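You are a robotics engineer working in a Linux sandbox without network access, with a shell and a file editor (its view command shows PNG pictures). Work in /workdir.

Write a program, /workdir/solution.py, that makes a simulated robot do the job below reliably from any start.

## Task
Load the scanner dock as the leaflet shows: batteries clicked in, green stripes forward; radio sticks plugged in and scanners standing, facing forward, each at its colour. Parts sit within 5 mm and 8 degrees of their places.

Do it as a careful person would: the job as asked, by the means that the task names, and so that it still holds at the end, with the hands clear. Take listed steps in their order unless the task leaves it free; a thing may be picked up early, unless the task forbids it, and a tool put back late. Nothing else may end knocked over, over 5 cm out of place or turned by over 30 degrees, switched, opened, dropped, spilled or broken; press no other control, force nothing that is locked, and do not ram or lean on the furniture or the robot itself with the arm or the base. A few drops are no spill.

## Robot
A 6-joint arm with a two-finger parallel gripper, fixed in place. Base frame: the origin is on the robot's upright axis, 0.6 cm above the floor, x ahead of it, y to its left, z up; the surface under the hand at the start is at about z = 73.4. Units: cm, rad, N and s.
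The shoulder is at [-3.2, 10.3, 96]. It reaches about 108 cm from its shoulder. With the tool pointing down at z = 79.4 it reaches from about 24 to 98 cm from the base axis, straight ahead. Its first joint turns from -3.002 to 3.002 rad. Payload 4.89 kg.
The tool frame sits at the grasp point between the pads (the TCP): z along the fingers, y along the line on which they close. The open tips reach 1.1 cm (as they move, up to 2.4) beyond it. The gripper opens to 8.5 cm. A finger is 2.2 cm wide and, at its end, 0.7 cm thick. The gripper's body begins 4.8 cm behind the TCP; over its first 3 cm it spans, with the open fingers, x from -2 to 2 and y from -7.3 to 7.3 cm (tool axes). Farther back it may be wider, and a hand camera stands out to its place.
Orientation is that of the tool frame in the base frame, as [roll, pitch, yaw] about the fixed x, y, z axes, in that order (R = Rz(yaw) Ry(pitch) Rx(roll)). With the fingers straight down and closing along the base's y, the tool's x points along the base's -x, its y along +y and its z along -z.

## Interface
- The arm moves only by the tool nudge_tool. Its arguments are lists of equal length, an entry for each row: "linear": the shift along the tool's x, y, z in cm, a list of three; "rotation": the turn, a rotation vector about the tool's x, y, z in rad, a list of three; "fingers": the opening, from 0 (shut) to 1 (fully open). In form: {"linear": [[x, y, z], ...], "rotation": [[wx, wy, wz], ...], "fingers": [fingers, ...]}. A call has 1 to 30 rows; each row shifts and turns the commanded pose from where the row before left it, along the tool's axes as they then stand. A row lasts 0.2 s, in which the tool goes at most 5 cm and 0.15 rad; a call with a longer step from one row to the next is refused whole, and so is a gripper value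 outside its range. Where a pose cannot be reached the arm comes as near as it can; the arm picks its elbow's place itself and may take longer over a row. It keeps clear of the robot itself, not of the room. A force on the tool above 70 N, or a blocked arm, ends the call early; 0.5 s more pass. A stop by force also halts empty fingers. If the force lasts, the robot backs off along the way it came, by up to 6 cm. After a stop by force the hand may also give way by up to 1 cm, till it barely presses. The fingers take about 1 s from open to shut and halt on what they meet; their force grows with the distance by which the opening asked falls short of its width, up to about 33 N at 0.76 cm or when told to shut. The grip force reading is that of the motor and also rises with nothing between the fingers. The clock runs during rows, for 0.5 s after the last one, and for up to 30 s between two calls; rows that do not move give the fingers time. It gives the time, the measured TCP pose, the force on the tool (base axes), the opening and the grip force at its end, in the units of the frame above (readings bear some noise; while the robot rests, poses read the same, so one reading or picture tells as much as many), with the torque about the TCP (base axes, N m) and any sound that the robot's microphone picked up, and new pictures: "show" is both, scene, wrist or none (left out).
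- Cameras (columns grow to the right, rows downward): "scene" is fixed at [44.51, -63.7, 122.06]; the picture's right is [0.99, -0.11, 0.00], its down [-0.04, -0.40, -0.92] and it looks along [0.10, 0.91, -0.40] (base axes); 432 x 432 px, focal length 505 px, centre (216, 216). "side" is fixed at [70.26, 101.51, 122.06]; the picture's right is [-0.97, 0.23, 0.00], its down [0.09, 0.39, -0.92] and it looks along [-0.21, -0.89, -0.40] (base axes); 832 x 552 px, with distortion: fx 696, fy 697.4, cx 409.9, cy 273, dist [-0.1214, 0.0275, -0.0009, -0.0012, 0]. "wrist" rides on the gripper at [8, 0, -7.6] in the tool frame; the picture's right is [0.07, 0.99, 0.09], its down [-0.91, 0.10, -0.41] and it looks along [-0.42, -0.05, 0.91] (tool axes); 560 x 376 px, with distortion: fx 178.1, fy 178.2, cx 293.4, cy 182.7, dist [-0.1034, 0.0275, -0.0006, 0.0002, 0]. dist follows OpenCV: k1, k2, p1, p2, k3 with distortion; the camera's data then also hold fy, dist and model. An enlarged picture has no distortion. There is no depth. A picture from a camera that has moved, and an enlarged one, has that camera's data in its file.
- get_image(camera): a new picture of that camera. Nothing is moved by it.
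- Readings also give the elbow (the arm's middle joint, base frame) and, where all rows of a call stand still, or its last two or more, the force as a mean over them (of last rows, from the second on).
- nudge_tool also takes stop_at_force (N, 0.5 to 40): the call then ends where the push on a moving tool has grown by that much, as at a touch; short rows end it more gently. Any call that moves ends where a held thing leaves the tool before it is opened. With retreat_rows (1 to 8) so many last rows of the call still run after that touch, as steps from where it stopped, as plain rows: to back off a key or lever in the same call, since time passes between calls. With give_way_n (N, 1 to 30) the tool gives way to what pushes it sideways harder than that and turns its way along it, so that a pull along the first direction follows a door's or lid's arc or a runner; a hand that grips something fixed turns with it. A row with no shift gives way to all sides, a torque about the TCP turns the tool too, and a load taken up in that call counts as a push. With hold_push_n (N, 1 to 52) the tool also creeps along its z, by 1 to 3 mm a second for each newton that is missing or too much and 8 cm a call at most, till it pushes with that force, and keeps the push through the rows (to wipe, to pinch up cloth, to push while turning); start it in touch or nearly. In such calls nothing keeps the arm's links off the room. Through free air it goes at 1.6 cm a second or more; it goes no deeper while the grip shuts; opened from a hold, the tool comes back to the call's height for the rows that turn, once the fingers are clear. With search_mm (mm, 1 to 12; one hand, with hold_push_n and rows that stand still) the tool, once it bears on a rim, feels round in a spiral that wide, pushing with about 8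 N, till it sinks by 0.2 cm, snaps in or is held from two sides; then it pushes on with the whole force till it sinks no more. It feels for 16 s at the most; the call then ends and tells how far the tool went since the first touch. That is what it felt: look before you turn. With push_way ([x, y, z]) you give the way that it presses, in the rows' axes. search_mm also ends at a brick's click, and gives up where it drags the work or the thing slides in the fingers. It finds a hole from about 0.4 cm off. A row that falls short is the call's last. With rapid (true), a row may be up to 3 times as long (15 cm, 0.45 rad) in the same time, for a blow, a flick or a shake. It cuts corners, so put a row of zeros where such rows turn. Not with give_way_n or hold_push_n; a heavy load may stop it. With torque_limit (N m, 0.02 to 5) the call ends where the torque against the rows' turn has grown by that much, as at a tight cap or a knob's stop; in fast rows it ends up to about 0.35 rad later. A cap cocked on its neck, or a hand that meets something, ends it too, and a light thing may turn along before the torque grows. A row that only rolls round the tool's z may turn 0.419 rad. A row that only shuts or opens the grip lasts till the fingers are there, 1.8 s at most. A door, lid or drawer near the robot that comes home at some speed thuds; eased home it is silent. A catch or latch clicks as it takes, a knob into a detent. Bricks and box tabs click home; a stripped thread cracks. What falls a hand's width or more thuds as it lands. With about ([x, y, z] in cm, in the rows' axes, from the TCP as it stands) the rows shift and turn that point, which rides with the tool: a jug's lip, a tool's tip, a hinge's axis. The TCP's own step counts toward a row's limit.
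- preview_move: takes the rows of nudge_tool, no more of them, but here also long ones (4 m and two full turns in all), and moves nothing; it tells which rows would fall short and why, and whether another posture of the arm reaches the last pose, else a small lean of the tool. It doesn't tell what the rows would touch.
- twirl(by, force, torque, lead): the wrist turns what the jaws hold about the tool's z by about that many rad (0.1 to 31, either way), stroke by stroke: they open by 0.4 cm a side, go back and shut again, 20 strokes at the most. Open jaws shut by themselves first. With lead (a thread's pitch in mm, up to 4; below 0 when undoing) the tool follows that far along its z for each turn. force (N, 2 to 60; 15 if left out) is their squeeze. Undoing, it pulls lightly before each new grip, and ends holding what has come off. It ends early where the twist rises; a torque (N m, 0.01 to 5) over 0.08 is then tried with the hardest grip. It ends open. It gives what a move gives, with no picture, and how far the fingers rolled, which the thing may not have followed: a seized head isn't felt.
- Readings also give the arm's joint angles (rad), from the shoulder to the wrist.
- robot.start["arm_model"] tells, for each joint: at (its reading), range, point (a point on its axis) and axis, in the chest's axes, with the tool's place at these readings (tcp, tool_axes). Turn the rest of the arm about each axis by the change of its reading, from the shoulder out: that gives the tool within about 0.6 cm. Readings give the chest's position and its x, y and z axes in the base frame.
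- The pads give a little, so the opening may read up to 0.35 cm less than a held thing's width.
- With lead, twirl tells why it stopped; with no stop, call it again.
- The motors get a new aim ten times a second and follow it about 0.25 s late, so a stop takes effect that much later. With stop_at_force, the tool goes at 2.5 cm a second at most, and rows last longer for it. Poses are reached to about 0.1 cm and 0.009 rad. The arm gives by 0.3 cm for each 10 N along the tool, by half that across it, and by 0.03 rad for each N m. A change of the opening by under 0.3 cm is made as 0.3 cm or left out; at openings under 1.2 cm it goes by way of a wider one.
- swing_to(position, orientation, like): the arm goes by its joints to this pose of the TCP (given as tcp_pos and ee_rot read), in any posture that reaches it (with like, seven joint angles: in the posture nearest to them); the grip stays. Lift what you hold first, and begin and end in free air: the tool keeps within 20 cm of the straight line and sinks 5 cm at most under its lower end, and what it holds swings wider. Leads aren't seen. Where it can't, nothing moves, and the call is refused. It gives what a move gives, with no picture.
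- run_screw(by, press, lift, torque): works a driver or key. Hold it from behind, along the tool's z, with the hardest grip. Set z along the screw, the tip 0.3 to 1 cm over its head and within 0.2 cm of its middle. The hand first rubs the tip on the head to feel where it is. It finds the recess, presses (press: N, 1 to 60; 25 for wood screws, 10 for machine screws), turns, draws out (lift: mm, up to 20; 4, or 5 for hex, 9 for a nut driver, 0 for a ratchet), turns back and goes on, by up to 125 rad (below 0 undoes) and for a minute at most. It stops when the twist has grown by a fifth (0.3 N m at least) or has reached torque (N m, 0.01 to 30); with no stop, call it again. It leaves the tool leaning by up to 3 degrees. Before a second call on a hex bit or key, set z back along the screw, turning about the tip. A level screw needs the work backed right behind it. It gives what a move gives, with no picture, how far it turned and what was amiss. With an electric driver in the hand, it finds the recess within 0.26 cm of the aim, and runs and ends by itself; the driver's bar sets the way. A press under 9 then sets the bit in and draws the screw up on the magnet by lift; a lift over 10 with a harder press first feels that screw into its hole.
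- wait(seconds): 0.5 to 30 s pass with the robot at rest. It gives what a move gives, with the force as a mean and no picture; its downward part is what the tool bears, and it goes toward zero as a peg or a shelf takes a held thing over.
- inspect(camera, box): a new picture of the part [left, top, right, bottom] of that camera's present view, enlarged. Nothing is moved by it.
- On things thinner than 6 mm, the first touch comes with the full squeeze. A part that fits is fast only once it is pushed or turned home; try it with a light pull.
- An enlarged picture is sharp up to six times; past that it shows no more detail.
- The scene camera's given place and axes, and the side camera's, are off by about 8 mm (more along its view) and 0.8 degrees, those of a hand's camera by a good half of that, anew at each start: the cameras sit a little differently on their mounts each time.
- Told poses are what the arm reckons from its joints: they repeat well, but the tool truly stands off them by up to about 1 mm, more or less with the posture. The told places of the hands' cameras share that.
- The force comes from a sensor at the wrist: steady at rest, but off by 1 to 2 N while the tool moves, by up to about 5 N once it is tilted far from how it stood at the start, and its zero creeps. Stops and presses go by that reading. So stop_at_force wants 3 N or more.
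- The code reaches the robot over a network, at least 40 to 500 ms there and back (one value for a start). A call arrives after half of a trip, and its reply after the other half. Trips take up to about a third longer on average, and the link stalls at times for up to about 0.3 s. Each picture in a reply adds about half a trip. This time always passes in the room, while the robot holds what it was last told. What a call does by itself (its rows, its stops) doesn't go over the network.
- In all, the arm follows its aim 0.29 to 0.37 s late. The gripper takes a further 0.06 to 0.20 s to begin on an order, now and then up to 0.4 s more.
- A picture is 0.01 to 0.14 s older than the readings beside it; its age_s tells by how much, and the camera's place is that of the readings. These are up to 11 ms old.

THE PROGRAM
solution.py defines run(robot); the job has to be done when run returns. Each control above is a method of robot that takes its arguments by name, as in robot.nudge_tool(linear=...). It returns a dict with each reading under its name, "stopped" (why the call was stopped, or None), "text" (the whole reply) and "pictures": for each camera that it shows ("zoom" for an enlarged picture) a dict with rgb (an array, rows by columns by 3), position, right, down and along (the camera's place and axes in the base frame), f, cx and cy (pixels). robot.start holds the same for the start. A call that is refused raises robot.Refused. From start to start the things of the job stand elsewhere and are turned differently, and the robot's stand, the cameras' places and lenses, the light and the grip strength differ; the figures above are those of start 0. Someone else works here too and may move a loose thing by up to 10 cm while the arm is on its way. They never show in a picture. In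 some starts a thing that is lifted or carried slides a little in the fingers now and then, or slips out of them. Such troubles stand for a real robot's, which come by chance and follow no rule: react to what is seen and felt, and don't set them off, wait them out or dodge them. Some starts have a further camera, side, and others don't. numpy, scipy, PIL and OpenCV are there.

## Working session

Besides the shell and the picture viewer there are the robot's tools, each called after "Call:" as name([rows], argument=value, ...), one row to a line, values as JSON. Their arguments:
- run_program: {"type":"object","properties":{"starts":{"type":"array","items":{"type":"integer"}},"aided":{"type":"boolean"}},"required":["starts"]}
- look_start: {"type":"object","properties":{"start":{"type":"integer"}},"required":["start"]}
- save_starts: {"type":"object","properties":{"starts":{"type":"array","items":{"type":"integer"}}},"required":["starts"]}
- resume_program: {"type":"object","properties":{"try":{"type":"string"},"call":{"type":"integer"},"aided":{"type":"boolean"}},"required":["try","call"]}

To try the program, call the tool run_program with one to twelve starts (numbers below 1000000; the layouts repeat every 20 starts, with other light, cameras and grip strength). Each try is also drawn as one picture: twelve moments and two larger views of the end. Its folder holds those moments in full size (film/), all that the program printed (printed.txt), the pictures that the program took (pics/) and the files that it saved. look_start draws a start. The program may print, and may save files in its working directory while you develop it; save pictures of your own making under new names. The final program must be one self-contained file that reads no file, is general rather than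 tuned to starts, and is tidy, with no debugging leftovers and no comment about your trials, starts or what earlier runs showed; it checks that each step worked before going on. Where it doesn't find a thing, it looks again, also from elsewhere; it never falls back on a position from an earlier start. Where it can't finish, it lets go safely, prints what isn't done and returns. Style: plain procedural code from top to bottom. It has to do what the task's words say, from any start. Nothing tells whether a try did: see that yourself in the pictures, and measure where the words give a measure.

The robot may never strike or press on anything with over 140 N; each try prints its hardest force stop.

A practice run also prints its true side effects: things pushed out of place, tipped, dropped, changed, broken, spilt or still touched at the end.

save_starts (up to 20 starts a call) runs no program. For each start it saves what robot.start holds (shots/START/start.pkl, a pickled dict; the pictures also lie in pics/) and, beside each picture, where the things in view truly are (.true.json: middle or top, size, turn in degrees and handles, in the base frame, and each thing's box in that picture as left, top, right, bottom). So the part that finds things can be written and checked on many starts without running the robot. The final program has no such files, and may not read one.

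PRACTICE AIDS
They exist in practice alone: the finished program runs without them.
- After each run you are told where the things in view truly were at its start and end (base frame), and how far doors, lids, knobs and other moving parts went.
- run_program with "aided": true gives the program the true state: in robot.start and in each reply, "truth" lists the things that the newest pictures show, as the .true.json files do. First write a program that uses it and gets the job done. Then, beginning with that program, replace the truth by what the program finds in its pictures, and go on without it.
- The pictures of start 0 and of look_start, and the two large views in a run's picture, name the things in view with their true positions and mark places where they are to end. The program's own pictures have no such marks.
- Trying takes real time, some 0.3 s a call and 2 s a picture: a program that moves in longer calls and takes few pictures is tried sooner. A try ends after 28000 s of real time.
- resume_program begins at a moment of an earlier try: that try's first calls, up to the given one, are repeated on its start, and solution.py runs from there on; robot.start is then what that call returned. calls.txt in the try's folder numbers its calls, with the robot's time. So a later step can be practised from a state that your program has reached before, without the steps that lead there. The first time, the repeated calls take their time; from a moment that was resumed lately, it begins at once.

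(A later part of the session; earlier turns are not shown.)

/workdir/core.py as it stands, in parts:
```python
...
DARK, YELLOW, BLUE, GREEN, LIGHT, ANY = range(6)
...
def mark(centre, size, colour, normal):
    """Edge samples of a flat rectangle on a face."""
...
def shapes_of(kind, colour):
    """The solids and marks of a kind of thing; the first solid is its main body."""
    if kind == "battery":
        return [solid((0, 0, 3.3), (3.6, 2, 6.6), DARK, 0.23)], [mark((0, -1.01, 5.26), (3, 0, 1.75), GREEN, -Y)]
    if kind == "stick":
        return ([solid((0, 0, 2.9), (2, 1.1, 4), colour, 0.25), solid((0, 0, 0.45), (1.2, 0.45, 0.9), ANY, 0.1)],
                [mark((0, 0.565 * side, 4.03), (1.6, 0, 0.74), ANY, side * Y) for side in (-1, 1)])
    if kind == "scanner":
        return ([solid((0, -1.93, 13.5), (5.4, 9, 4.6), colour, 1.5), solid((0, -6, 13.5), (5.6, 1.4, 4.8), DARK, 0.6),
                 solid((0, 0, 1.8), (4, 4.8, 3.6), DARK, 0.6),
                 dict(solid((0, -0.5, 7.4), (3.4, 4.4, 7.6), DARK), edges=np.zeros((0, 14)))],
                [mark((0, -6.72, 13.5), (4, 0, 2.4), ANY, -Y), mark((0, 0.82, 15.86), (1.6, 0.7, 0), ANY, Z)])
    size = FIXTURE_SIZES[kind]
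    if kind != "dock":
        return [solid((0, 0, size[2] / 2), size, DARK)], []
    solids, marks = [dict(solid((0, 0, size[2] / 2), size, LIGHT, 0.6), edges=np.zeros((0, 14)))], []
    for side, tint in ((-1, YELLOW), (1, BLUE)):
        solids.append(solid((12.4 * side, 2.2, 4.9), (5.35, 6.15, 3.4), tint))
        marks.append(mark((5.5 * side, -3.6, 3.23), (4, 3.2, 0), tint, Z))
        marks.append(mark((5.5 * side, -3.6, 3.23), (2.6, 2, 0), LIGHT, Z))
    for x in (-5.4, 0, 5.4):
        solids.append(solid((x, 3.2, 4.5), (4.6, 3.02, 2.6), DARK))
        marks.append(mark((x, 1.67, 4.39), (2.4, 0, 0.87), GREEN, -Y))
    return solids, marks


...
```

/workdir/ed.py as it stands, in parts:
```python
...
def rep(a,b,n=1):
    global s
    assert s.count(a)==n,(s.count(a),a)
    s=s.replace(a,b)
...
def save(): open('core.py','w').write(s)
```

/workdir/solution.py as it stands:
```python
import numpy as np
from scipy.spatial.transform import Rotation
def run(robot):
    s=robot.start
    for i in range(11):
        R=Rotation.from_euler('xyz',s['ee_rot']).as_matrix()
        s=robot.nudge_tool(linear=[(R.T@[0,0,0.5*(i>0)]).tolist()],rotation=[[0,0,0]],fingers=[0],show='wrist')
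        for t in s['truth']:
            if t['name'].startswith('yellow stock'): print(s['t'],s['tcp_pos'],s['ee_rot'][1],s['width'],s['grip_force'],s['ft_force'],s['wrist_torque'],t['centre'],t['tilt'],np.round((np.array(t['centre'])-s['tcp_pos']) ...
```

```bash
cd /workdir && sed -n 850,1300p core.py
```

```text
        for slopes in ((0, 90), (20, 40, 60, -20, -40, -60, -90)):
            trial = match_fallen(job, part, views, centre, slopes)
            if trial:
                part["pose"], part["stands_in"] = trial["pose"], None
                if examine(job, part):
                    return
    raise LookupError("could not find the " + part["name"])


# ---------------------------------------------------------------- choosing a grip

def grips(part):
    """Ways to hold a part: cost, the tool's pose in the part's frame, and the width between the pads."""
    for (cost, point, axis, width), yaw, pitch in product(HOLDS[part["kind"]], (0, np.pi), range(-180, 180, 15)):
        pose = shift(point) @ turn(swing_between(Y, axis)) @ hand_down(yaw, np.radians(pitch))
        for depth, aside in product((1.0, 0.5, 0.1, -0.2, -0.6), (0, -0.8, 0.8)):
            yield cost + 6 * (1 - depth) + 12 * abs(aside), pose @ shift((aside, 0, depth - finger_reach(width))), width


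def fits_hand(part, pose, width):
    """Whether the hand at this pose touches the part with nothing but its fingers."""
    points = box_points(hand_boxes(width + 1.6), 5)
    return not inside([part], apply(pose, points[points[:, 2] < -3]), 0.6).any()


def strain(job, pose):
    """How awkward it is to take or leave a part with the tool at this pose; infinite where it cannot be done."""
    if pose[2, 2] > -0.45 or not (reachable(job, pose) and reachable(job, shift(5 * Z) @ pose)):
        return np.inf
    return 0.1 * posture(job, pose)[1] ** 2 + overhang(job, pose) + 10 * np.arccos(min(-pose[2, 2], 1))


def ways(job, part, targets):
    """For each target that the part can be brought to, easiest first: grip, width, opening and target."""
    options, served = [], set()
    for grip_cost, grip, width in grips(part):
        start = part["pose"] @ grip
        taking = grip_cost + strain(job, start)
        if taking == np.inf or not fits_hand(part, start, width):
            continue
        for opening in (min(width + 2.4, FULL_OPENING), width + 1.2):
            if not collides(job, start, (width, opening), 0.1, part):
                for number, target in enumerate(targets):
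                    end = target_pose(job, target) @ grip
                    if end[2, 2] < -0.95 or not target["clicks"]:
                        options.append((taking + strain(job, end) + width - opening, number, end, grip, width, opening))
    for cost, number, end, grip, width, opening in sorted(options, key=lambda option: option[0]):
        if cost < np.inf and number not in served and not collides(job, end, (width, opening), 0.1, part):
            served.add(number)
            yield grip, width, opening, targets[number]


def target_pose(job, target):
    return job["things"][target["fixture"]]["pose"] @ target["place"]


def new_target(fixture, place, depth, clicks=False):
    return {"fixture": fixture, "place": place, "depth": depth, "clicks": clicks}


def vacant_targets(job, part, fixture, places, depth, clicks=False):
    targets = [new_target(fixture, place, depth, clicks) for place in places]
    return [target for target in targets if vacant(job, part, target_pose(job, target))]


def either_way_round(places):
    return [place @ turn(angle * Z) for place in places for angle in (0, np.pi)]


def seats(job, part):
    """Where a part belongs in the dock."""
    side = -1 if part["colour"] == YELLOW else 1
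    if part["kind"] == "battery":
        return vacant_targets(job, part, "dock", [shift((x, 3.2, 3.2)) for x in (-5.4, 0, 5.4)], 2.6, clicks=True)
    if part["kind"] == "stick":
        port = shift((5.5 * side, -3.6, 2.3)) @ turn(np.pi / 2 * Z)
        return vacant_targets(job, part, "dock", either_way_round([port]), 0.9, clicks=True)
    return vacant_targets(job, part, "dock", [shift((12.4 * side, 2.2, 3.2))], 3.4)


def flat_places(job, part, spots, attitudes):
    """Targets with room all round for the part to rest in these attitudes on a flat top, facing various ways."""
    targets = []
    for (fixture, spot), attitude, yaw in product(spots, attitudes, np.radians(range(0, 360, 45))):
        target = new_target(fixture, resting(part, turn(yaw * Z) @ attitude, spot), 0)
        points = apply(shift(0.7 * Z) @ target_pose(job, target), box_points(part["boxes"], 5))
        if not inside(others(job, part), points, 0.5).any():
            targets.append(target)
    return targets


def standing_places(job, part):
    """Where a part can stand while the hand takes a new grip."""
    home, pockets = POCKETS[part["kind"]]
    places = either_way_round([shift((*pocket, POCKET_FLOOR)) for pocket in pockets])
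    targets = vacant_targets(job, part, home, places, FIXTURE_SIZES[home][2] - POCKET_FLOOR)
    if part["kind"] == "battery":
        targets += flat_places(job, part, [("dock", DOCK_FRONT[0])], [np.eye(4)])
    if part["kind"] == "scanner":
        cups = either_way_round([shift((x, 2.2, 3.2)) for x in (-12.4, 12.4)])
        targets += vacant_targets(job, part, "dock", cups, 3.4)
    return targets


def lying_places(job, part):
    """Where a part can be laid down facing another way: on the tray or the dock, a scanner about where it is."""
    spots = [("tray", (x, 0, 2.6)) for x in (0, -5, 5)] + [("dock", spot) for spot in DOCK_FRONT]
    if part["kind"] == "scanner":
        here = apply(inv(job["things"]["dock"]["pose"]) @ part["pose"], (0, -2, 9)) * (1, 1, 0)
        spots = [("dock", spot) for spot in area_round(here, 6, 6)]
    return flat_places(job, part, spots, [lying(face) for face in range(4)])


def leads_on(job, part, target, next_targets):
    """Whether the part could be taken on from the target to one of the next."""
    return any(ways(job, dict(part, pose=target_pose(job, target)), next_targets))


def plan(job, part):
    """The next move for a part: into its seat, else stood up for a new grip, else laid down more handily."""
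    goals = seats(job, part)
    for way in ways(job, part, goals if part["front_known"] else []):
        return way
    stands = [target for target in standing_places(job, part) if leads_on(job, part, target, goals)]
    for way in ways(job, part, stands):
        return way
    for way in ways(job, part, lying_places(job, part) if stands else []):
        if leads_on(job, part, way[-1], stands):
            return way
    raise LookupError("found no way to bring the " + part["name"] + " to its seat")


# ---------------------------------------------------------------- taking and placing

def pick(job, part, grip, width, opening):
    """Grip the part and draw it straight up."""
    job["opening"] = opening
    travel(job, part["pose"] @ grip @ shift(-4.5 * Z))
    view = look(job, middle(part), part["solids"][0]["half"].max() + 2)
    if refine(job, part, [view], (0.03, 0.03, 0.02, 0.003, 0.003, 0.01), 0.2) < 0.35:
        raise RuntimeError("it is no longer where it was seen")
    goal = part["pose"] @ grip
    if feel_towards(job, goal, 10) and norm(job["tool"][:3, 3] - goal[:3, 3]) > 0.4:
        raise RuntimeError("the fingers met something on the way down")
    set_fingers(job, 0.0)
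    if abs(job["width"] - width) > 0.45:
        raise RuntimeError("the fingers did not close on it properly")
    part["in_hand"], part["gripped_width"] = between_pads(grip, inv(job["tool"]) @ part["pose"]), job["width"]
    job["held"], part["clicked"] = part, False
    move(job, shift(5 * Z) @ job["tool"], pace=1.0)


def between_pads(grip, in_hand):
    """The nearest pose in which the part lies flat and centred between the pads."""
    axis, centre = (in_hand @ grip)[:3, 1], (in_hand @ grip)[:3, 3]
    return shift(-centre[1] * Y) @ turn_about(centre, swing_between(axis, Y)) @ in_hand


def match_slid(job, part, view):
    """The held part after sliding down, judged by its two ends alone: its sides lie in the shade of the pads."""
    body = part["solids"][0]
    pad_to_pad = np.abs(body["edges"][:, 3:6] @ part["in_hand"][1, :3]) > 0.9
    ends = dict(part, marks=[], solids=[dict(body, edges=body["edges"][pad_to_pad])])
    return nearby_matches(job, ends, [view], 0 * Z, [0 * Z], np.outer(np.arange(-2.4, 1.01, 0.05), Z), 0.06)[0]


def match_swung(job, part, view):
    """The held part after sliding down or, where that fits clearly better, after swinging between the pads."""
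    across, closing = job["tool"][:3, 0], job["tool"][:3, 1]
    pivot, to_own_axes = part["solids"][0]["centre"], np.kron(np.eye(2), np.abs(part["in_hand"][:3, :3].T))
    slid = nearby_matches(job, part, [view], pivot, [0 * Z], np.outer(np.arange(-3, 1.01, 0.1), Z), 0.08)
    share, slid = best_fit(job, [dict(part), *slid], [view], to_own_axes @ (0.02, 0.01, 0.3, 0.002, 0.015, 0.002), 0.2)
    offsets = grid(np.arange(-3.6, 3.7, 0.2), [0], np.arange(-4, 1.5, 0.2)) @ np.array([across, closing, Z])
    swung = nearby_matches(job, part, [view], pivot, np.outer(np.arange(-0.56, 0.57, 0.07), closing), offsets, 0.14)
    swung_share, swung = best_fit(job, swung[:8], [view], to_own_axes @ (0.3, 0.01, 0.3, 0.002, 0.05, 0.002), 0.4)
    return max((0.35, part), (share, slid), (swung_share - 0.1, swung), key=lambda fit: fit[0])[1]


def check_grip(job):
    """Measure how the part now sits in the fingers, and give the view."""
    part = job["held"]
    view = look(job, middle(part), part["solids"][0]["half"].max() + 2)
    part["pose"] = (match_swung if part["kind"] == "scanner" else match_slid)(job, part, view)["pose"]
    part["in_hand"] = inv(job["tool"]) @ part["pose"]
    return view


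def remeasure(job, fixture, views):
    """Fit a fixture near its noted pose. Tell whether it is still there."""
    trial = dict(fixture, name="trial")
    found = refine(dict(job, things={**job["things"], fixture["name"]: trial}), trial, views, NEAR_THE_TABLE) > 0.55
    if found:
        set_pose(job, fixture, trial["pose"])
    return found


def hover(job, target):
    """Bring the held part over the target, and measure both afresh on the way down."""
    part, fixture = job["held"], job["things"][target["fixture"]]
    for _ in range(3):
        for height in (8, 3):
            goal = target_pose(job, target)
            aside = -4 * goal[:3, 1] if part["kind"] == "battery" and target["clicks"] else 0 * Z
            travel(job, within_reach(job, shift((target["depth"] + height) * Z + aside) @ goal @ inv(part["in_hand"])))
            views = [check_grip(job)] if height == 3 else []
            spot = (goal[:3, 3] + middle(fixture)) / 2
            if target["depth"] and not remeasure(job, fixture, [look(job, spot, 9), *views]):
                break
        else:
            return
        survey(job, [target["fixture"]])
    raise RuntimeError("lost sight of the " + target["fixture"])


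def height_over(job, target):
    return job["held"]["pose"][2, 3] - target_pose(job, target)[2, 3]


def is_home(job, target):
    return job["held"]["clicked"] if target["clicks"] else height_over(job, target) < 0.5


def press_home(job, target, trial_force):
    """Press the held part down, beyond the trial force only for as long as it yields. Tell whether it went home."""
    for force in (9, 18, 27, 36, 44, 52) if target["clicks"] else (6, 12):
        before = height_over(job, target)
        if is_home(job, target) or before < -0.5:
            break
        run_rows(job, [job["aim"]] * 4, hold_push_n=force, push_way=(-job["tool"][2, :3]).tolist())
        if force >= trial_force and height_over(job, target) > before - 0.04:
            break
        if not target["clicks"] and height_over(job, target) < before - 0.2:
            feel_towards(job, shift((-0.7 - height_over(job, target)) * Z) @ job["tool"], 8, pace=0.2)
    return is_home(job, target)


def insert(job, target):
    """Lower the held part into the target. Where it catches on the rim, lift it and try beside that."""
    part, depth = job["held"], target["depth"]
    for count, (along, across) in enumerate(SEARCH_PATTERN):
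        error = inv(part["pose"]) @ target_pose(job, target)
        far = norm((target_pose(job, target) - part["pose"])[:2, 3]) > 2 or norm(rotation_of(error)) > 0.3
        heights = [height_over(job, target)]
        if far or count in (3, 6, 9):
            hover(job, target)
            heights = [depth + 2.5, depth + 1]
        sideways = job["tool"][:3, 1]
        beside = SEARCH_STEPS[part["kind"]] * (along * np.cross(Z, sideways) + across * sideways)
        goal = shift(beside) @ target_pose(job, target) @ inv(part["in_hand"])
        for height in heights:
            move(job, shift(height * Z) @ goal, pace=1.5)
        part["clicked"] = False
        feel_towards(job, shift(-0.7 * Z) @ goal, 5, pace=0.2)
        if press_home(job, target, 18 + 9 * (count // 3)):
            return
        move(job, shift((max(depth - height_over(job, target), 0) + 0.6) * Z) @ job["tool"], pace=0.5)
        check_grip(job)
    raise RuntimeError("it would not go in")


def let_go(job, opening):
    """Open the fingers and draw them back."""
    job["held"] = None
    set_fingers(job, opening)
    move(job, within_reach(job, job["tool"] @ shift(-5 * Z)), pace=1.5)


def put_back(job, origin):
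    """Return the held part to where it was taken from; failing that, set it down on what is under it."""
    try:
        insert(job, origin)
    except (RuntimeError, job["robot"].Refused):
        if job["held"]:
            feel_towards(job, shift((job["table"] - job["tool"][2, 3]) * Z) @ job["tool"], 5)


def transfer(job, part, grip, width, opening, target):
    """Carry the part to the target. Whatever happens, the hand ends empty and the part's place is noted."""
    fixture = job["things"][part["stands_in"] or "dock"]
    origin = new_target(fixture["name"], inv(fixture["pose"]) @ part["pose"], 3 if part["stands_in"] else 0)
    part["stands_in"] = None
    try:
        pick(job, part, grip, width, opening)
        if part["kind"] == "scanner":
            expected = middle(part)
            check_grip(job)
            if origin["depth"] and norm(middle(part) - expected) > 1.3:
                raise RuntimeError("it slid too far in the fingers")
        insert(job, target)
    except (RuntimeError, job["robot"].Refused):
        if job["held"]:
            put_back(job, origin)
        raise
    finally:
        note_place(job, part, [target, origin])
        let_go(job, opening)


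def note_place(job, part, targets):
    """Note where a part that leaves the hand is likely to end: in the target under it, else on the table."""
    for target in targets:
        if norm((target_pose(job, target) - part["pose"])[:2, 3]) < 3:
            part["pose"], part["stands_in"] = target_pose(job, target), target["fixture"] if target["depth"] else None
            return
    part["pose"] = shift((job["table"] - part["pose"][2, 3]) * Z) @ part["pose"]


def seat_error(job, part):
    """How far a part is from its seat: the distance of its foot or its middle, and the angle."""
    points = np.array([0 * Z, part["boxes"][:, 1, 2].max() / 2 * Z])
    errors = [inv(target_pose(job, target)) @ part["pose"] for target in seats(job, part)]
    errors = [(norm(apply(error, points) - points, axis=1).max(), norm(rotation_of(error))) for error in errors]
    return min(errors, key=sum, default=(np.inf, np.inf))


def is_seated(job, part):
    distance, angle = seat_error(job, part)
    return distance < 0.35 and angle < np.radians(6) and part["front_known"]


def load(job, part):
    """Bring one part to its seat. Tell whether it was seen to sit there."""
    for attempts_left in reversed(range(8)):
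        try:
            find_part(job, part)
            if is_seated(job, part):
                return True
            if attempts_left:
                transfer(job, part, *plan(job, part))
        except (RuntimeError, job["robot"].Refused) as trouble:
            print(f"{part['name']}: {trouble}")
        except LookupError as trouble:
            print(trouble)
            break
    return False


def new_job(robot):
    """All that is known of the robot and the things, as it stands before the first look."""
    start = robot.start
    lens, tool = start["pictures"]["wrist"], tool_pose(start)
    return {"robot": robot, "arm": arm_dimensions(start), "tool": tool, "aim": tool, "width": start["width"],
            "opening": FULL_OPENING, "held": None, "lens": lens, "white": white_of(lens["rgb"]),
            "mount": inv(tool) @ camera_pose(lens), "mount_error": np.eye(4), "calibrated": False,
            "table": ROUGH_TABLE_HEIGHT, "things": {}, "leaflet": None}


def parts_in_order(job):
    """Batteries, sticks and scanners as the leaflet lists them, the nearer of a kind first."""
    things = sorted(job["things"].values(), key=lambda thing: norm(middle(thing) - job["arm"]["base"]))
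    return [thing for kind in POCKETS for thing in things if thing["kind"] == kind]


def stand_back(job):
    """Raise the hand well clear, and give a view of the whole dock."""
    centre = apply(job["things"]["dock"]["pose"], (0, 0, 6))
    return look_from(job, vantage(job, centre, [], 26, pitches=(-0.3, -0.6)), centre, 14)


def seems_gone(job, part, view):
    return len(visible_edges(job, view, [part])[0]) > 20 and support(job, part, [view]) < 0.3


def run(robot):
    job = new_job(robot)
    try:
        find_everything(job)
    except (RuntimeError, LookupError, robot.Refused) as trouble:
        print(f"{trouble}. Not done: nothing is loaded.")
        return
    parts = parts_in_order(job)
    loaded = [part for part in parts if load(job, part)]
    try:
        view = stand_back(job)
        loaded = [part for part in loaded if not seems_gone(job, part, view) or load(job, part)]
        travel(job, view["tool"])
    except (RuntimeError, robot.Refused) as trouble:
        print(f"Last look at the dock: {trouble}")
    missing = {part["name"] for part in parts} - {part["name"] for part in loaded}
    print("Not done: " + ", ".join(sorted(missing)) if missing else "All parts are seated in the dock.")
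```

```bash
cd /workdir && cat dev.py drop.py ed.py summ.py chk5.py chk6.py; ls; ls runs* 2>/dev/null | head -5
```

```text
# ======== dev wrapper
import pickle as _pk, time as _time, traceback as _tb
_D={'pics':[], 'truth':{}, 'job':None,'t':0}
def _log(*a):
    with open('out.txt','a') as f: print('%6.1f'%_D['t'],*a,file=f)
_KNOWN=('t:','tcp_pos','ee_rot','ft_force','mean force','wrist_torque','width','grip_force','joint','elbow','chest')
_TN={'dock':'scanner dock','tray':'battery holder','holder':'scanner holder','yellow stick':'yellow radio stick','blue stick':'blue radio stick','yellow scanner':'yellow stocktake scanner','blue scanner':'blue stocktake scanner'}
_TC={'dock':(0,0,3.3),'tray':(0,0,1.3),'holder':(0,0,1.7),'stick':(0,0,2.45),'battery':(0,0,3.3),'scanner':(0,-2.08,7.95)}
def _err(th):
    c=apply(th['pose'],_TC[th['kind']]); s='%s yaw %.1f tilt %.1f'%(np.round(c,2),np.degrees(heading(th['pose'][:3,0])),np.degrees(np.arccos(min(1,th['pose'][2,2]))))
    ts=[t for t in _D['truth'] if t['name']==_TN.get(th['name'],'scanner battery')]
    if not ts: return s
    t=min(ts,key=lambda t:norm(c-t['centre']))
    return s+' ERR %s yaw %.1f truetilt %s'%(np.round(c-t['centre'],2),(np.degrees(heading(th['pose'][:3,0]))-t['yaw']+180)%360-180,t['tilt'])
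def _wrap(name,after=None,before=None):
    f=globals()[name]
    def g(*a,**k):
        if before: before(*a,**k)
        r=f(*a,**k)
        if after: after(r,*a,**k)
        return r
    globals()[name]=g
def _snapshot(job):
    j={k:v for k,v in job.items() if k not in('robot','lens','things','held')}
    j['things']={n:{k:v for k,v in t.items() if k not in('solids','marks')} for n,t in job['things'].items()}
    j['held']=job['held']['name'] if job['held'] else None
    return j
def _a_rows(r,job,poses,**k):
    _D['t']=r['t']
    x=[('TOUCH' if 'as much as was asked' in l else l) for l in r['text'].split('\n') if not l.startswith(_KNOWN)]
    if x or 'hold_push_n' in k: _log('      rows',{a:b for a,b in k.items() if a!='push_way'},r['tcp_pos'],r['ft_force'],r['width'],x, '%s h=%.2f'%(np.round((job['held']['pose']-target_pose(job,_D['target']))[:3,3]*(1,1,0)@job['tool'][:3,:2],2),height_over(job,_D['target'])) if job['held'] and 'target' in _D else '')
_wrap('run_rows',_a_rows)
_wrap('develop',lambda r,job,p:_D['pics'].append((p,_snapshot(job),_D['truth'])))
_wrap('refine',lambda r,job,th,views,*a,**k:_D.setdefault('sup',[]).append(round(float(r),2)))
def _sup():
    s=_D.pop('sup',[])
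    return 'pic%d sup%s'%(len(_D['pics'])-1,s if len(s)<6 else [s[0],'..',max(s[1:])])
_wrap('detect',lambda r,job,g,*a:_D.setdefault('det',[]).append(round(float(r[0][0]),2) if r else None))
_wrap('find_fixture',lambda r,job,kind,*a:_log('find',kind,r,_D.pop('det',[]),_sup(),_err(job['things'][kind]) if r else ''))
_wrap('match_fallen',lambda r,job,p,v,c,sl:_log('fallen',len(sl),max(filter(None,_D.pop('det',[])),default=0),_sup(),_err(r) if r else None,'cpu %.0f'%_time.process_time()))
_wrap('calibrate',lambda r,job:_log('calib',job['calibrated'],_sup(),np.round(job['mount_error'][:3,3],2),np.round(rotation_of(job['mount_error']),4),_err(job['things']['dock'])))
_wrap('examine',lambda r,job,p:_log('examine',p['name'],r,p.get('front_known'),_sup(),_err(p),'seat %.2f %.3f'%seat_error(job,p)))
_wrap('plan',lambda r,job,p:_log('   plan pitch %.0f width %.1f open %.1f'%(np.degrees(np.arcsin(np.clip(r[0][2,0],-1,1))),r[1],r[2]),r[3]['fixture'],np.round(r[3]['place'][:3,3],1),[np.round([*posture(job,e),overhang(job,e)],1).tolist() for e in (p['pose']@r[0],target_pose(job,r[3])@r[0])]))
def _ih(p): return '%s %s'%(np.round(p['in_hand'][:3,3],2),np.round(np.degrees(p['in_hand'][:2,2]),1))
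_wrap('pick',lambda r,job,p,*a:_log('   picked',_sup(),job['width'],_ih(p)))
_wrap('check_grip',lambda r,job:_log('   grip',_sup(),_ih(job['held']),_err(job['held'])))
_wrap('hover',lambda r,job,t:_log('   hover',_sup(),_err(job['things'][t['fixture']]) if t['fixture'] in job['things'] else ''),lambda job,t:_D.update(target=t))
_wrap('insert',lambda r,job,t:_log('   inserted',job['held']['clicked'],'h=%.2f'%height_over(job,t)))
import builtins as _b
def print(*a,**k):
    _b.print(*a,**k)
    if not k: _log('PRINT',*a)
_run=run
def run(robot):
    class R:
        start=robot.start; Refused=robot.Refused
        def __getattr__(s,n):
            def f(**k):
                r=getattr(robot,n)(**k)
                if 'left the tool' in str(r.get('stopped')) or (r.get('heard') and n!='nudge_tool'): _log('!!!',n,r.get('tcp_pos'),r.get('stopped'),r.get('heard'))
                if r.get('truth'): _D['truth']=r['truth']
                return r
            return f
    t=_time.process_time()
    try: _run(R())
    except Exception: _log(_tb.format_exc()); print('CRASH')
    _log('cpu',_time.process_time()-t)
    _pk.dump(_D['pics'],open('views.pkl','wb'))


# ======== dev fault injection
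_hover=hover
_rng=None
def hover(job,target):
    global _rng
    if _rng is None: _rng=np.random.default_rng(int(job['table']*1e4))
    part=job['held']
    if part['kind'] in _DROP and not part.get('_dropped'):
        part['_dropped']=True
        goal=shift((target['depth']+3)*Z)@target_pose(job,target)@inv(part['in_hand'])
        h=skyline(job,job['tool'][:3,3],goal[:3,3])+2.5+hang(job,goal)
        up=lambda p: within_reach(job,shift(max(h-p[2,3],0)*Z)@p)
        move(job,up(job['tool']))
        poses=line(job,job['aim'],up(goal),4)[:30]
        run_rows(job,poses[:_rng.integers(1,len(poses)+1)])
        job['held']=None; set_fingers(job,job['width']+1)
        raise RuntimeError('DROPPED at %s'%np.round(part['pose'][:3,3],1))
    return _hover(job,target)
import re
s=open('core.py').read()
def rep(a,b,n=1):
    global s
    assert s.count(a)==n,(s.count(a),a)
    s=s.replace(a,b)
def func(name,new):
    global s
    m=re.search(r'^def %s\(.*?(?=\n\n\n|\n?\Z)'%name,s,re.S|re.M); assert m,name
    s=s[:m.start()]+new.strip('\n')+s[m.end():] if new else s[:m.start()]+s[m.end()+3:]
def save(): open('core.py','w').write(s)
import sys,glob,re
for d in sorted(glob.glob(f'runs/{sys.argv[1]}_start*'),key=lambda d:int(d.split('start')[1])):
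    L=open(d+'/out.txt').read().split('\n'); print('==',d)
    name=None; seq=[]; 
    for l in L:
        m=re.search(r'examine (\w+ \w+) (\w+)',l)
        if m:
            name=m.group(1)
            e=re.search(r'ERR \[(.*?)\]',l)
            if m.group(2)=='False' or (e and max(abs(float(x)) for x in e.group(1).split())>0.17): print(l[:170])
        if ' grip pic' in l:
            e=re.search(r'ERR \[(.*?)\]',l)
            if e and max(abs(float(x)) for x in e.group(1).split())>0.25: print(name,l[:170])
        if ' rows ' in l:
            h=re.search(r'\[\s*(\S+)\s+(\S+)\s*\] h=(\S+)',l); f=re.search(r"hold_push_n': (\d+)",l)
            if h and 'TOUCH' in l: seq.append('|(%s,%s)T%s'%h.groups())
            elif h and f: seq.append('%s:%s%s'%(f.group(1),h.group(3),'*' if 'snap' in l else ''))
            else: print(l[:230])
        if 'inserted' in l or ('PRINT' in l and seq):
            if 'stick' in name or sum(s[0]=='|' for s in seq)>1 or len(sys.argv)>2: print('  ',name,' '.join(seq))
            seq=[]
        if 'PRINT' in l or 'Trace' in l or 'Error' in l or 'fallen' in l: print(l[:170])
from vw import *
import time
D=pickle.load(open('gripset.pkl','rb'))
for run,i,pic,snap,t in D:
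    job=mkjob(snap); part=job['held']
    if part['kind']!='scanner' or (run=='012_start15' and 77<i<110): continue
    part['opaque']=C.new_thing('',part['kind'])['opaque']
    C.look=lambda job,*a: C.develop(job,pic)
    t0=time.time(); v=C.check_grip(job); print(run,i,np.round(C.apply(part['pose'],(0,-2.08,7.95))-t['centre'],2),'tilt %.1f'%np.degrees(np.arccos(part['pose'][2,2])),t['tilt'],'sup %.2f t %.1f'%(C.support(job,part,[v]),time.time()-t0))
from vw import *
D=pickle.load(open('gripset.pkl','rb')); ims=[]
for run,i,pic,snap,t in D:
    if (run,i) not in [('017_start6',53),('017_start15',85),('017_start0',51),('018_start15',54)]: continue
    job=mkjob(snap); part=job['held']
    C.look=lambda job,*a: C.develop(job,pic)
    v=C.check_grip(job); 
    im=overlay(job,v,pic['rgb'],[part],run)
    ims.append(im.crop((120,0,440,376)).resize((640,752),Image.NEAREST))
mont(ims,'v.png',4)
aided1.py
chk.py
chk2.py
chk3.py
chk4.py
chk5.py
chk6.py
colstat.py
core.py
core_v1.py
dev.py
dockpar.pkl
drop.py
e1.py
e2.py
e3.py
e4.py
ed.py
explib.py
fitdock.py
fitheld.py
fitrest.py
geo.py
gripeval.py
gripset.pkl
gripset.py
mont.py
ortho.py
pics
prof.py
runs
shots
solution.py
start0
summ.py
v.png
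v1.png
vw.py
002_start3
003_start3
004_start3
005_start3
006_start0
```

```bash
cd /workdir && python chk5.py > /tmp/before.txt; python - <<'E'
from ed import *
import ed
ed.rep("mark((0, 0.82, 15.86), (1.6, 0.7, 0), ANY, Z)","mark((0, 0.12, 15.86), (1.6, 0.7, 0), ANY, Z)")
ed.save()
E
python chk5.py > /tmp/after.txt; paste /tmp/before.txt /tmp/after.txt | cut -c1-200; python chk6.py
```

```text
008_start3 72 [0.01 0.13 0.03] tilt 0.2 1 sup 0.88 t 0.7	008_start3 72 [0.01 0.13 0.03] tilt 0.2 1 sup 0.96 t 0.7
008_start3 79 [ 0.02  0.07 -0.04] tilt 0.1 1 sup 0.86 t 0.7	008_start3 79 [ 0.02  0.07 -0.03] tilt 0.2 1 sup 0.93 t 0.7
012_start15 72 [ 0.04 -0.03 -0.12] tilt 0.4 0 sup 0.94 t 0.6	012_start15 72 [ 0.04 -0.03 -0.12] tilt 0.4 0 sup 0.95 t 0.7
012_start15 77 [ 0.06  0.08 -0.09] tilt 0.7 1 sup 0.85 t 0.6	012_start15 77 [ 0.05  0.08 -0.09] tilt 0.7 1 sup 0.94 t 0.7
012_start15 112 [ 0.03  0.05 -0.06] tilt 4.9 5 sup 0.85 t 0.6	012_start15 112 [ 0.03  0.05 -0.06] tilt 4.9 5 sup 0.91 t 0.7
012_start15 114 [ 0.05  0.06 -0.08] tilt 2.1 2 sup 0.86 t 0.6	012_start15 114 [ 0.06  0.06 -0.08] tilt 2.1 2 sup 0.91 t 0.7
012_start4 77 [-0.01 -0.02 -0.1 ] tilt 0.2 0 sup 0.88 t 0.6	012_start4 77 [-0.01 -0.02 -0.1 ] tilt 0.2 0 sup 0.95 t 0.7
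012_start9 45 [ 0.01 -0.05  0.07] tilt 0.4 1 sup 0.88 t 0.6	012_start9 45 [ 0.02 -0.05  0.08] tilt 0.4 1 sup 0.92 t 0.6
012_start9 52 [0.04 0.01 0.07] tilt 0.1 0 sup 0.88 t 0.6	012_start9 52 [0.04 0.01 0.07] tilt 0.1 0 sup 0.88 t 0.6
015_start39 64 [-0.04 -0.03  0.05] tilt 0.7 0 sup 0.85 t 0.6	015_start39 64 [-0.04 -0.03  0.06] tilt 0.7 0 sup 0.94 t 0.7
015_start39 71 [0.06 0.01 0.04] tilt 0.8 1 sup 0.93 t 0.6	015_start39 71 [0.05 0.01 0.04] tilt 0.8 1 sup 0.95 t 0.7
016_start23 126 [-0.05  0.04  0.1 ] tilt 0.2 0 sup 0.86 t 0.2	016_start23 126 [-0.05  0.04  0.1 ] tilt 0.2 0 sup 0.86 t 0.2
017_start0 51 [ 0.04 -0.01  0.02] tilt 0.2 0 sup 0.66 t 0.6	017_start0 51 [0.07 0.   0.  ] tilt 0.2 0 sup 0.68 t 0.6
017_start0 58 [ 0.04 -0.05  0.03] tilt 0.8 0 sup 0.70 t 0.6	017_start0 58 [ 0.04 -0.05  0.03] tilt 0.9 0 sup 0.71 t 0.6
017_start1 54 [ 0.02 -0.05 -0.09] tilt 0.4 0 sup 0.91 t 0.6	017_start1 54 [ 0.03 -0.05 -0.1 ] tilt 0.3 0 sup 0.95 t 0.6
017_start1 61 [ 0.03  0.02 -0.01] tilt 0.1 0 sup 0.83 t 0.6	017_start1 61 [ 0.03  0.02 -0.01] tilt 0.1 0 sup 0.89 t 0.6
017_start14 107 [-0.01  0.06  0.  ] tilt 0.4 0 sup 0.92 t 0.6	017_start14 107 [-0.01  0.06  0.01] tilt 0.4 0 sup 0.95 t 0.7
017_start14 114 [ 0.05 -0.03 -0.06] tilt 0.3 0 sup 0.76 t 0.6	017_start14 114 [ 0.05 -0.03 -0.06] tilt 0.3 0 sup 0.76 t 0.6
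017_start15 85 [-0.02  0.02 -0.1 ] tilt 0.2 0 sup 0.67 t 0.5	017_start15 85 [-0.02  0.03 -0.1 ] tilt 0.2 0 sup 0.68 t 0.6
017_start15 92 [ 0.05  0.01 -0.07] tilt 0.9 1 sup 0.93 t 0.7	017_start15 92 [ 0.06  0.01 -0.08] tilt 0.9 1 sup 0.95 t 0.7
017_start19 73 [ 0.03  0.04 -0.03] tilt 0.2 1 sup 0.82 t 0.6	017_start19 73 [ 0.03  0.05 -0.02] tilt 0.1 1 sup 0.89 t 0.6
017_start19 80 [-0.02  0.04 -0.07] tilt 0.1 1 sup 0.86 t 0.6	017_start19 80 [-0.01  0.04 -0.06] tilt 0.1 1 sup 0.94 t 0.6
017_start6 53 [ 0.01 -0.06 -0.01] tilt 1.0 1 sup 0.46 t 0.6	017_start6 53 [-0.   -0.06 -0.01] tilt 0.8 1 sup 0.52 t 0.6
017_start6 60 [ 0.06  0.04 -0.03] tilt 0.2 0 sup 0.90 t 0.6	017_start6 60 [ 0.06  0.05 -0.02] tilt 0.2 0 sup 0.92 t 0.6
018_start14 50 [-0.05  0.11 -0.01] tilt 0.1 0 sup 0.92 t 0.7	018_start14 50 [-0.04  0.11 -0.01] tilt 0.1 0 sup 0.93 t 0.7
018_start14 57 [-0.01  0.07  0.  ] tilt 0.4 1 sup 0.78 t 0.6	018_start14 57 [-0.01  0.07  0.  ] tilt 0.4 1 sup 0.78 t 0.6
018_start15 51 [-0.23  0.08  0.11] tilt 0.8 2 sup 0.58 t 0.6	018_start15 51 [-0.23  0.08  0.11] tilt 0.8 2 sup 0.61 t 0.6
018_start15 53 [-0.4   0.04  0.11] tilt 0.8 3 sup 0.63 t 0.5	018_start15 53 [-0.4   0.03  0.11] tilt 0.8 3 sup 0.65 t 0.6
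018_start15 54 [-0.34  0.    0.14] tilt 0.1 4 sup 0.66 t 0.6	018_start15 54 [-0.34  0.    0.14] tilt 0.1 4 sup 0.68 t 0.6
018_start15 55 [-0.26 -0.05  0.06] tilt 1.2 4 sup 0.57 t 0.6	018_start15 55 [-0.26 -0.05  0.06] tilt 1.1 4 sup 0.58 t 0.6
018_start15 56 [-0.33 -0.04  0.14] tilt 0.8 3 sup 0.61 t 0.6	018_start15 56 [-0.33 -0.04  0.14] tilt 0.8 3 sup 0.64 t 0.6
018_start15 58 [-0.35  0.05  0.1 ] tilt 0.5 4 sup 0.57 t 0.6	018_start15 58 [-0.35  0.05  0.1 ] tilt 0.5 4 sup 0.58 t 0.6
018_start15 64 [ 0.03  0.17 -0.04] tilt 5.7 6 sup 0.90 t 0.6	018_start15 64 [ 0.04  0.17 -0.05] tilt 5.7 6 sup 0.93 t 0.6
018_start15 66 [0.12 0.08 0.07] tilt 5.9 6 sup 0.87 t 0.6	018_start15 66 [0.12 0.08 0.07] tilt 5.9 6 sup 0.88 t 0.6
018_start15 67 [0.11 0.02 0.04] tilt 6.4 6 sup 0.85 t 0.7	018_start15 67 [0.11 0.03 0.04] tilt 6.4 6 sup 0.87 t 0.7
018_start15 68 [0.04 0.   0.05] tilt 6.2 6 sup 0.89 t 0.7	018_start15 68 [0.04 0.   0.05] tilt 6.2 6 sup 0.92 t 0.7
018_start15 69 [ 0.91 -0.32  0.13] tilt 11.6 7 sup 0.62 t 0.6	018_start15 69 [-0.03 -0.01  0.02] tilt 7.2 7 sup 0.72 t 0.7
018_start15 71 [ 0.13 -0.07 -0.35] tilt 9.6 7 sup 0.63 t 0.6	018_start15 71 [-0.04 -0.04 -0.05] tilt 6.9 7 sup 0.60 t 0.7
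018_start15 72 [ 0.07 -0.07 -0.  ] tilt 7.0 7 sup 0.63 t 0.6	018_start15 72 [ 0.07 -0.06 -0.01] tilt 7.0 7 sup 0.58 t 0.7
018_start15 73 [-0.06  0.04  0.02] tilt 6.7 7 sup 0.71 t 0.7	018_start15 73 [-0.04  0.04  0.02] tilt 6.8 7 sup 0.73 t 0.7
018_start15 74 [ 0.89 -0.34  0.06] tilt 11.2 7 sup 0.64 t 0.7	018_start15 74 [ 0.89 -0.33  0.07] tilt 11.0 7 sup 0.65 t 0.7
018_start15 76 [0.07 0.01 0.  ] tilt 7.3 7 sup 0.70 t 0.7	018_start15 76 [ 0.07  0.02 -0.  ] tilt 7.3 7 sup 0.75 t 0.7
018_start15 77 [-0.    0.01 -0.02] tilt 6.6 7 sup 0.71 t 0.7	018_start15 77 [ 0.01  0.02 -0.02] tilt 6.6 7 sup 0.72 t 0.8
018_start15 78 [0.03 0.06 0.01] tilt 7.1 7 sup 0.86 t 0.7	018_start15 78 [0.03 0.06 0.01] tilt 7.1 7 sup 0.88 t 0.8
018_start15 79 [ 0.    0.04 -0.03] tilt 6.6 7 sup 0.82 t 0.7	018_start15 79 [ 0.01  0.04 -0.02] tilt 6.6 7 sup 0.87 t 0.8
018_start15 81 [ 0.07 -0.03  0.02] tilt 6.8 7 sup 0.88 t 0.7	018_start15 81 [ 0.07 -0.02  0.02] tilt 6.8 7 sup 0.92 t 0.7
018_start15 82 [-0.04 -0.01  0.02] tilt 7.1 7 sup 0.70 t 0.7	018_start15 82 [-0.04 -0.01  0.02] tilt 7.1 7 sup 0.68 t 0.7
018_start15 83 [-0.   -0.03 -0.01] tilt 7.0 7 sup 0.89 t 0.7	018_start15 83 [-0.01 -0.03 -0.02] tilt 7.0 7 sup 0.94 t 0.7
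018_start2 50 [0.06 0.01 0.02] tilt 0.4 1 sup 0.88 t 0.6	018_start2 50 [0.06 0.01 0.03] tilt 0.4 1 sup 0.92 t 0.7
018_start2 57 [0.02 0.06 0.05] tilt 0.5 1 sup 0.91 t 0.6	018_start2 57 [0.02 0.06 0.06] tilt 0.5 1 sup 0.92 t 0.7
018_start5 51 [0.03 0.   0.03] tilt 0.2 0 sup 0.86 t 0.7	018_start5 51 [0.02 0.   0.03] tilt 0.2 0 sup 0.94 t 0.7
018_start5 58 [-0.01 -0.06 -0.01] tilt 0.3 0 sup 0.92 t 0.6	018_start5 58 [-0.   -0.06 -0.01] tilt 0.3 0 sup 0.95 t 0.7
018_start7 49 [0.04 0.09 0.01] tilt 0.4 0 sup 0.85 t 0.7	018_start7 49 [0.03 0.1  0.01] tilt 0.5 0 sup 0.91 t 0.7
018_start7 56 [ 0.01  0.01 -0.06] tilt 0.5 1 sup 0.88 t 0.7	018_start7 56 [ 0.01  0.01 -0.06] tilt 0.5 1 sup 0.95 t 0.7
018_start8 50 [ 0.02  0.03 -0.1 ] tilt 0.2 1 sup 0.82 t 0.7	018_start8 50 [ 0.01  0.03 -0.1 ] tilt 0.2 1 sup 0.90 t 0.7
018_start8 57 [ 0.01 -0.05 -0.08] tilt 0.6 1 sup 0.88 t 0.7	018_start8 57 [ 0.01 -0.05 -0.08] tilt 0.6 1 sup 0.92 t 0.7
```

View /workdir/v.png

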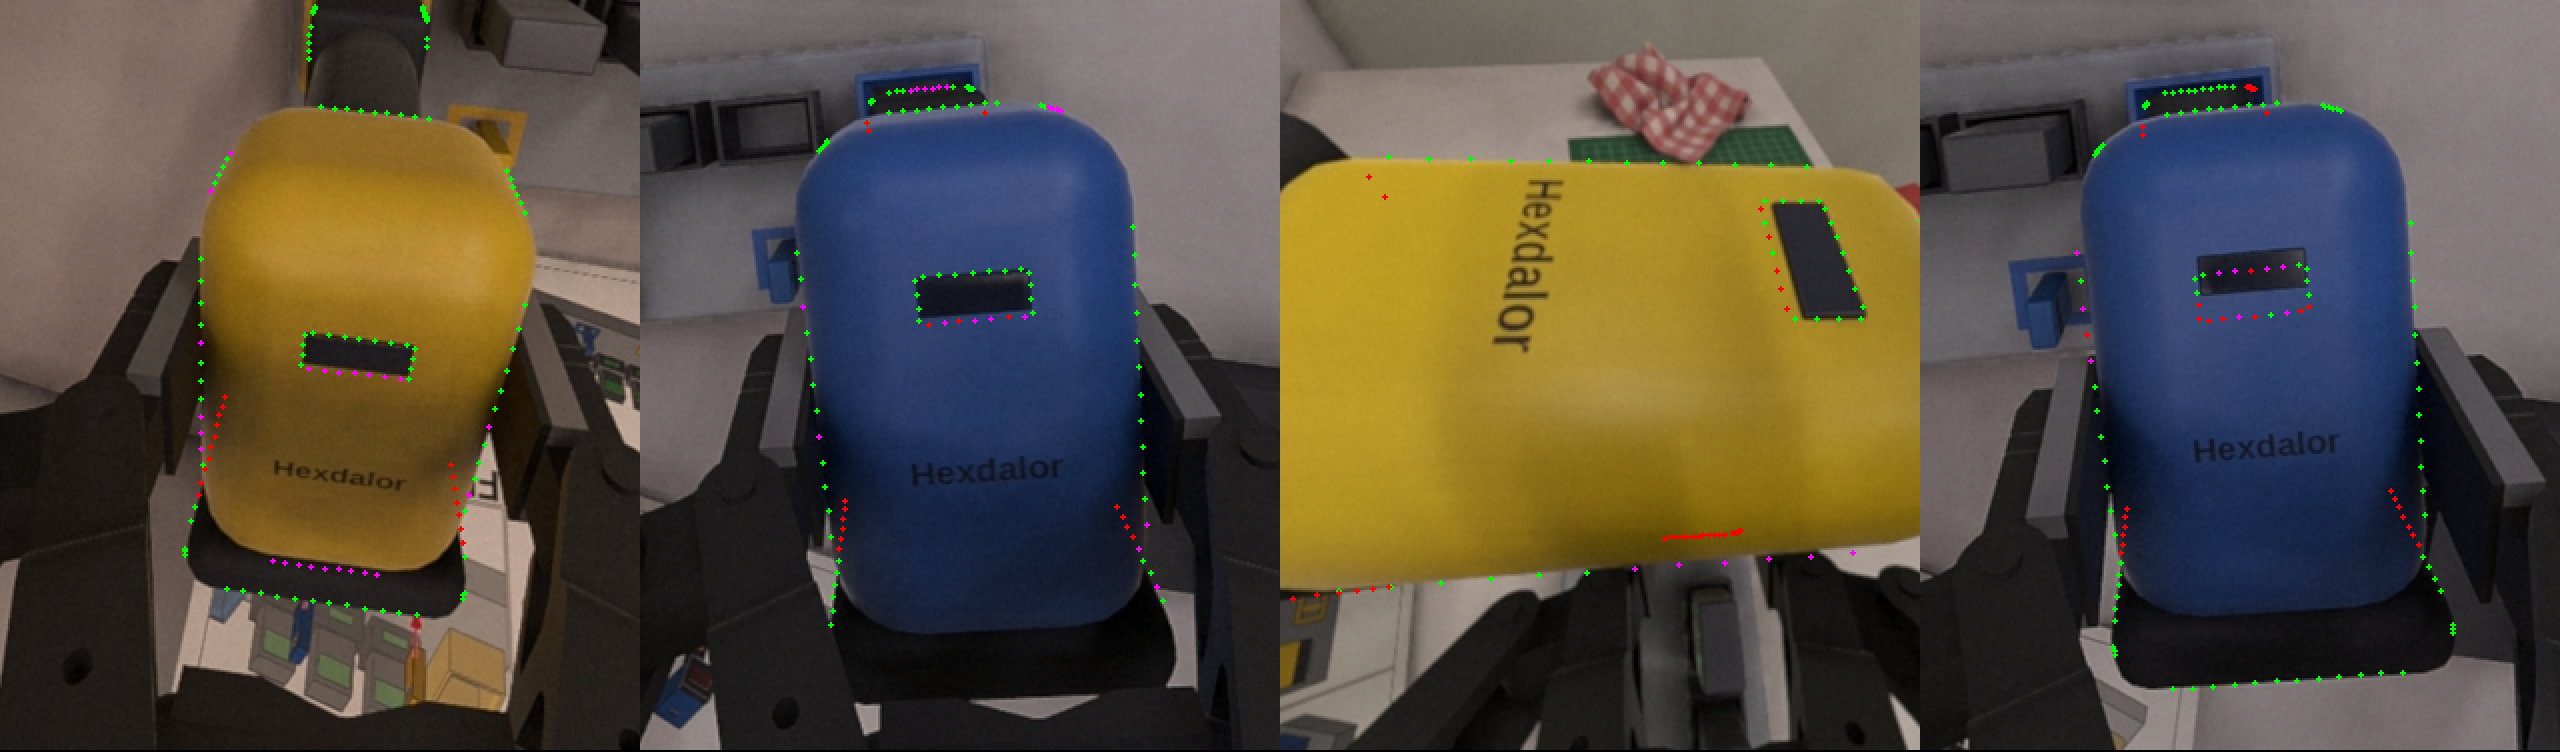

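```bash
cd /workdir && python - <<'E'
import ed
ed.rep("mark((0, 0.12, 15.86), (1.6, 0.7, 0), ANY, Z)","mark((0, 0.17, 15.86), (1.6, 0.6, 0), ANY, Z)")
ed.save()
E
python chk5.py | awk '{print}' | sed -n '1,4p;23,32p'; cat core.py dev.py > solution.py
```

```text
008_start3 72 [-0.    0.13  0.01] tilt 0.3 1 sup 0.96 t 0.7
008_start3 79 [ 0.02  0.07 -0.04] tilt 0.2 1 sup 0.94 t 0.7
012_start15 72 [ 0.04 -0.03 -0.12] tilt 0.4 0 sup 0.95 t 0.7
012_start15 77 [ 0.06  0.08 -0.1 ] tilt 0.7 1 sup 0.94 t 0.7
017_start6 53 [-0.01 -0.07 -0.02] tilt 0.7 1 sup 0.57 t 0.6
017_start6 60 [ 0.06  0.05 -0.03] tilt 0.2 0 sup 0.91 t 0.7
018_start14 50 [-0.05  0.11 -0.01] tilt 0.1 0 sup 0.93 t 0.7
018_start14 57 [-0.01  0.07  0.  ] tilt 0.4 1 sup 0.78 t 0.7
018_start15 51 [-0.23  0.08  0.11] tilt 0.9 2 sup 0.60 t 0.6
018_start15 53 [-0.4   0.04  0.11] tilt 0.8 3 sup 0.65 t 0.6
018_start15 54 [-0.34  0.    0.14] tilt 0.1 4 sup 0.68 t 0.7
018_start15 55 [-0.26 -0.04  0.06] tilt 1.2 4 sup 0.58 t 0.7
018_start15 56 [-0.33 -0.04  0.14] tilt 0.8 3 sup 0.63 t 0.7
018_start15 58 [-0.35  0.05  0.1 ] tilt 0.5 4 sup 0.58 t 0.6
```

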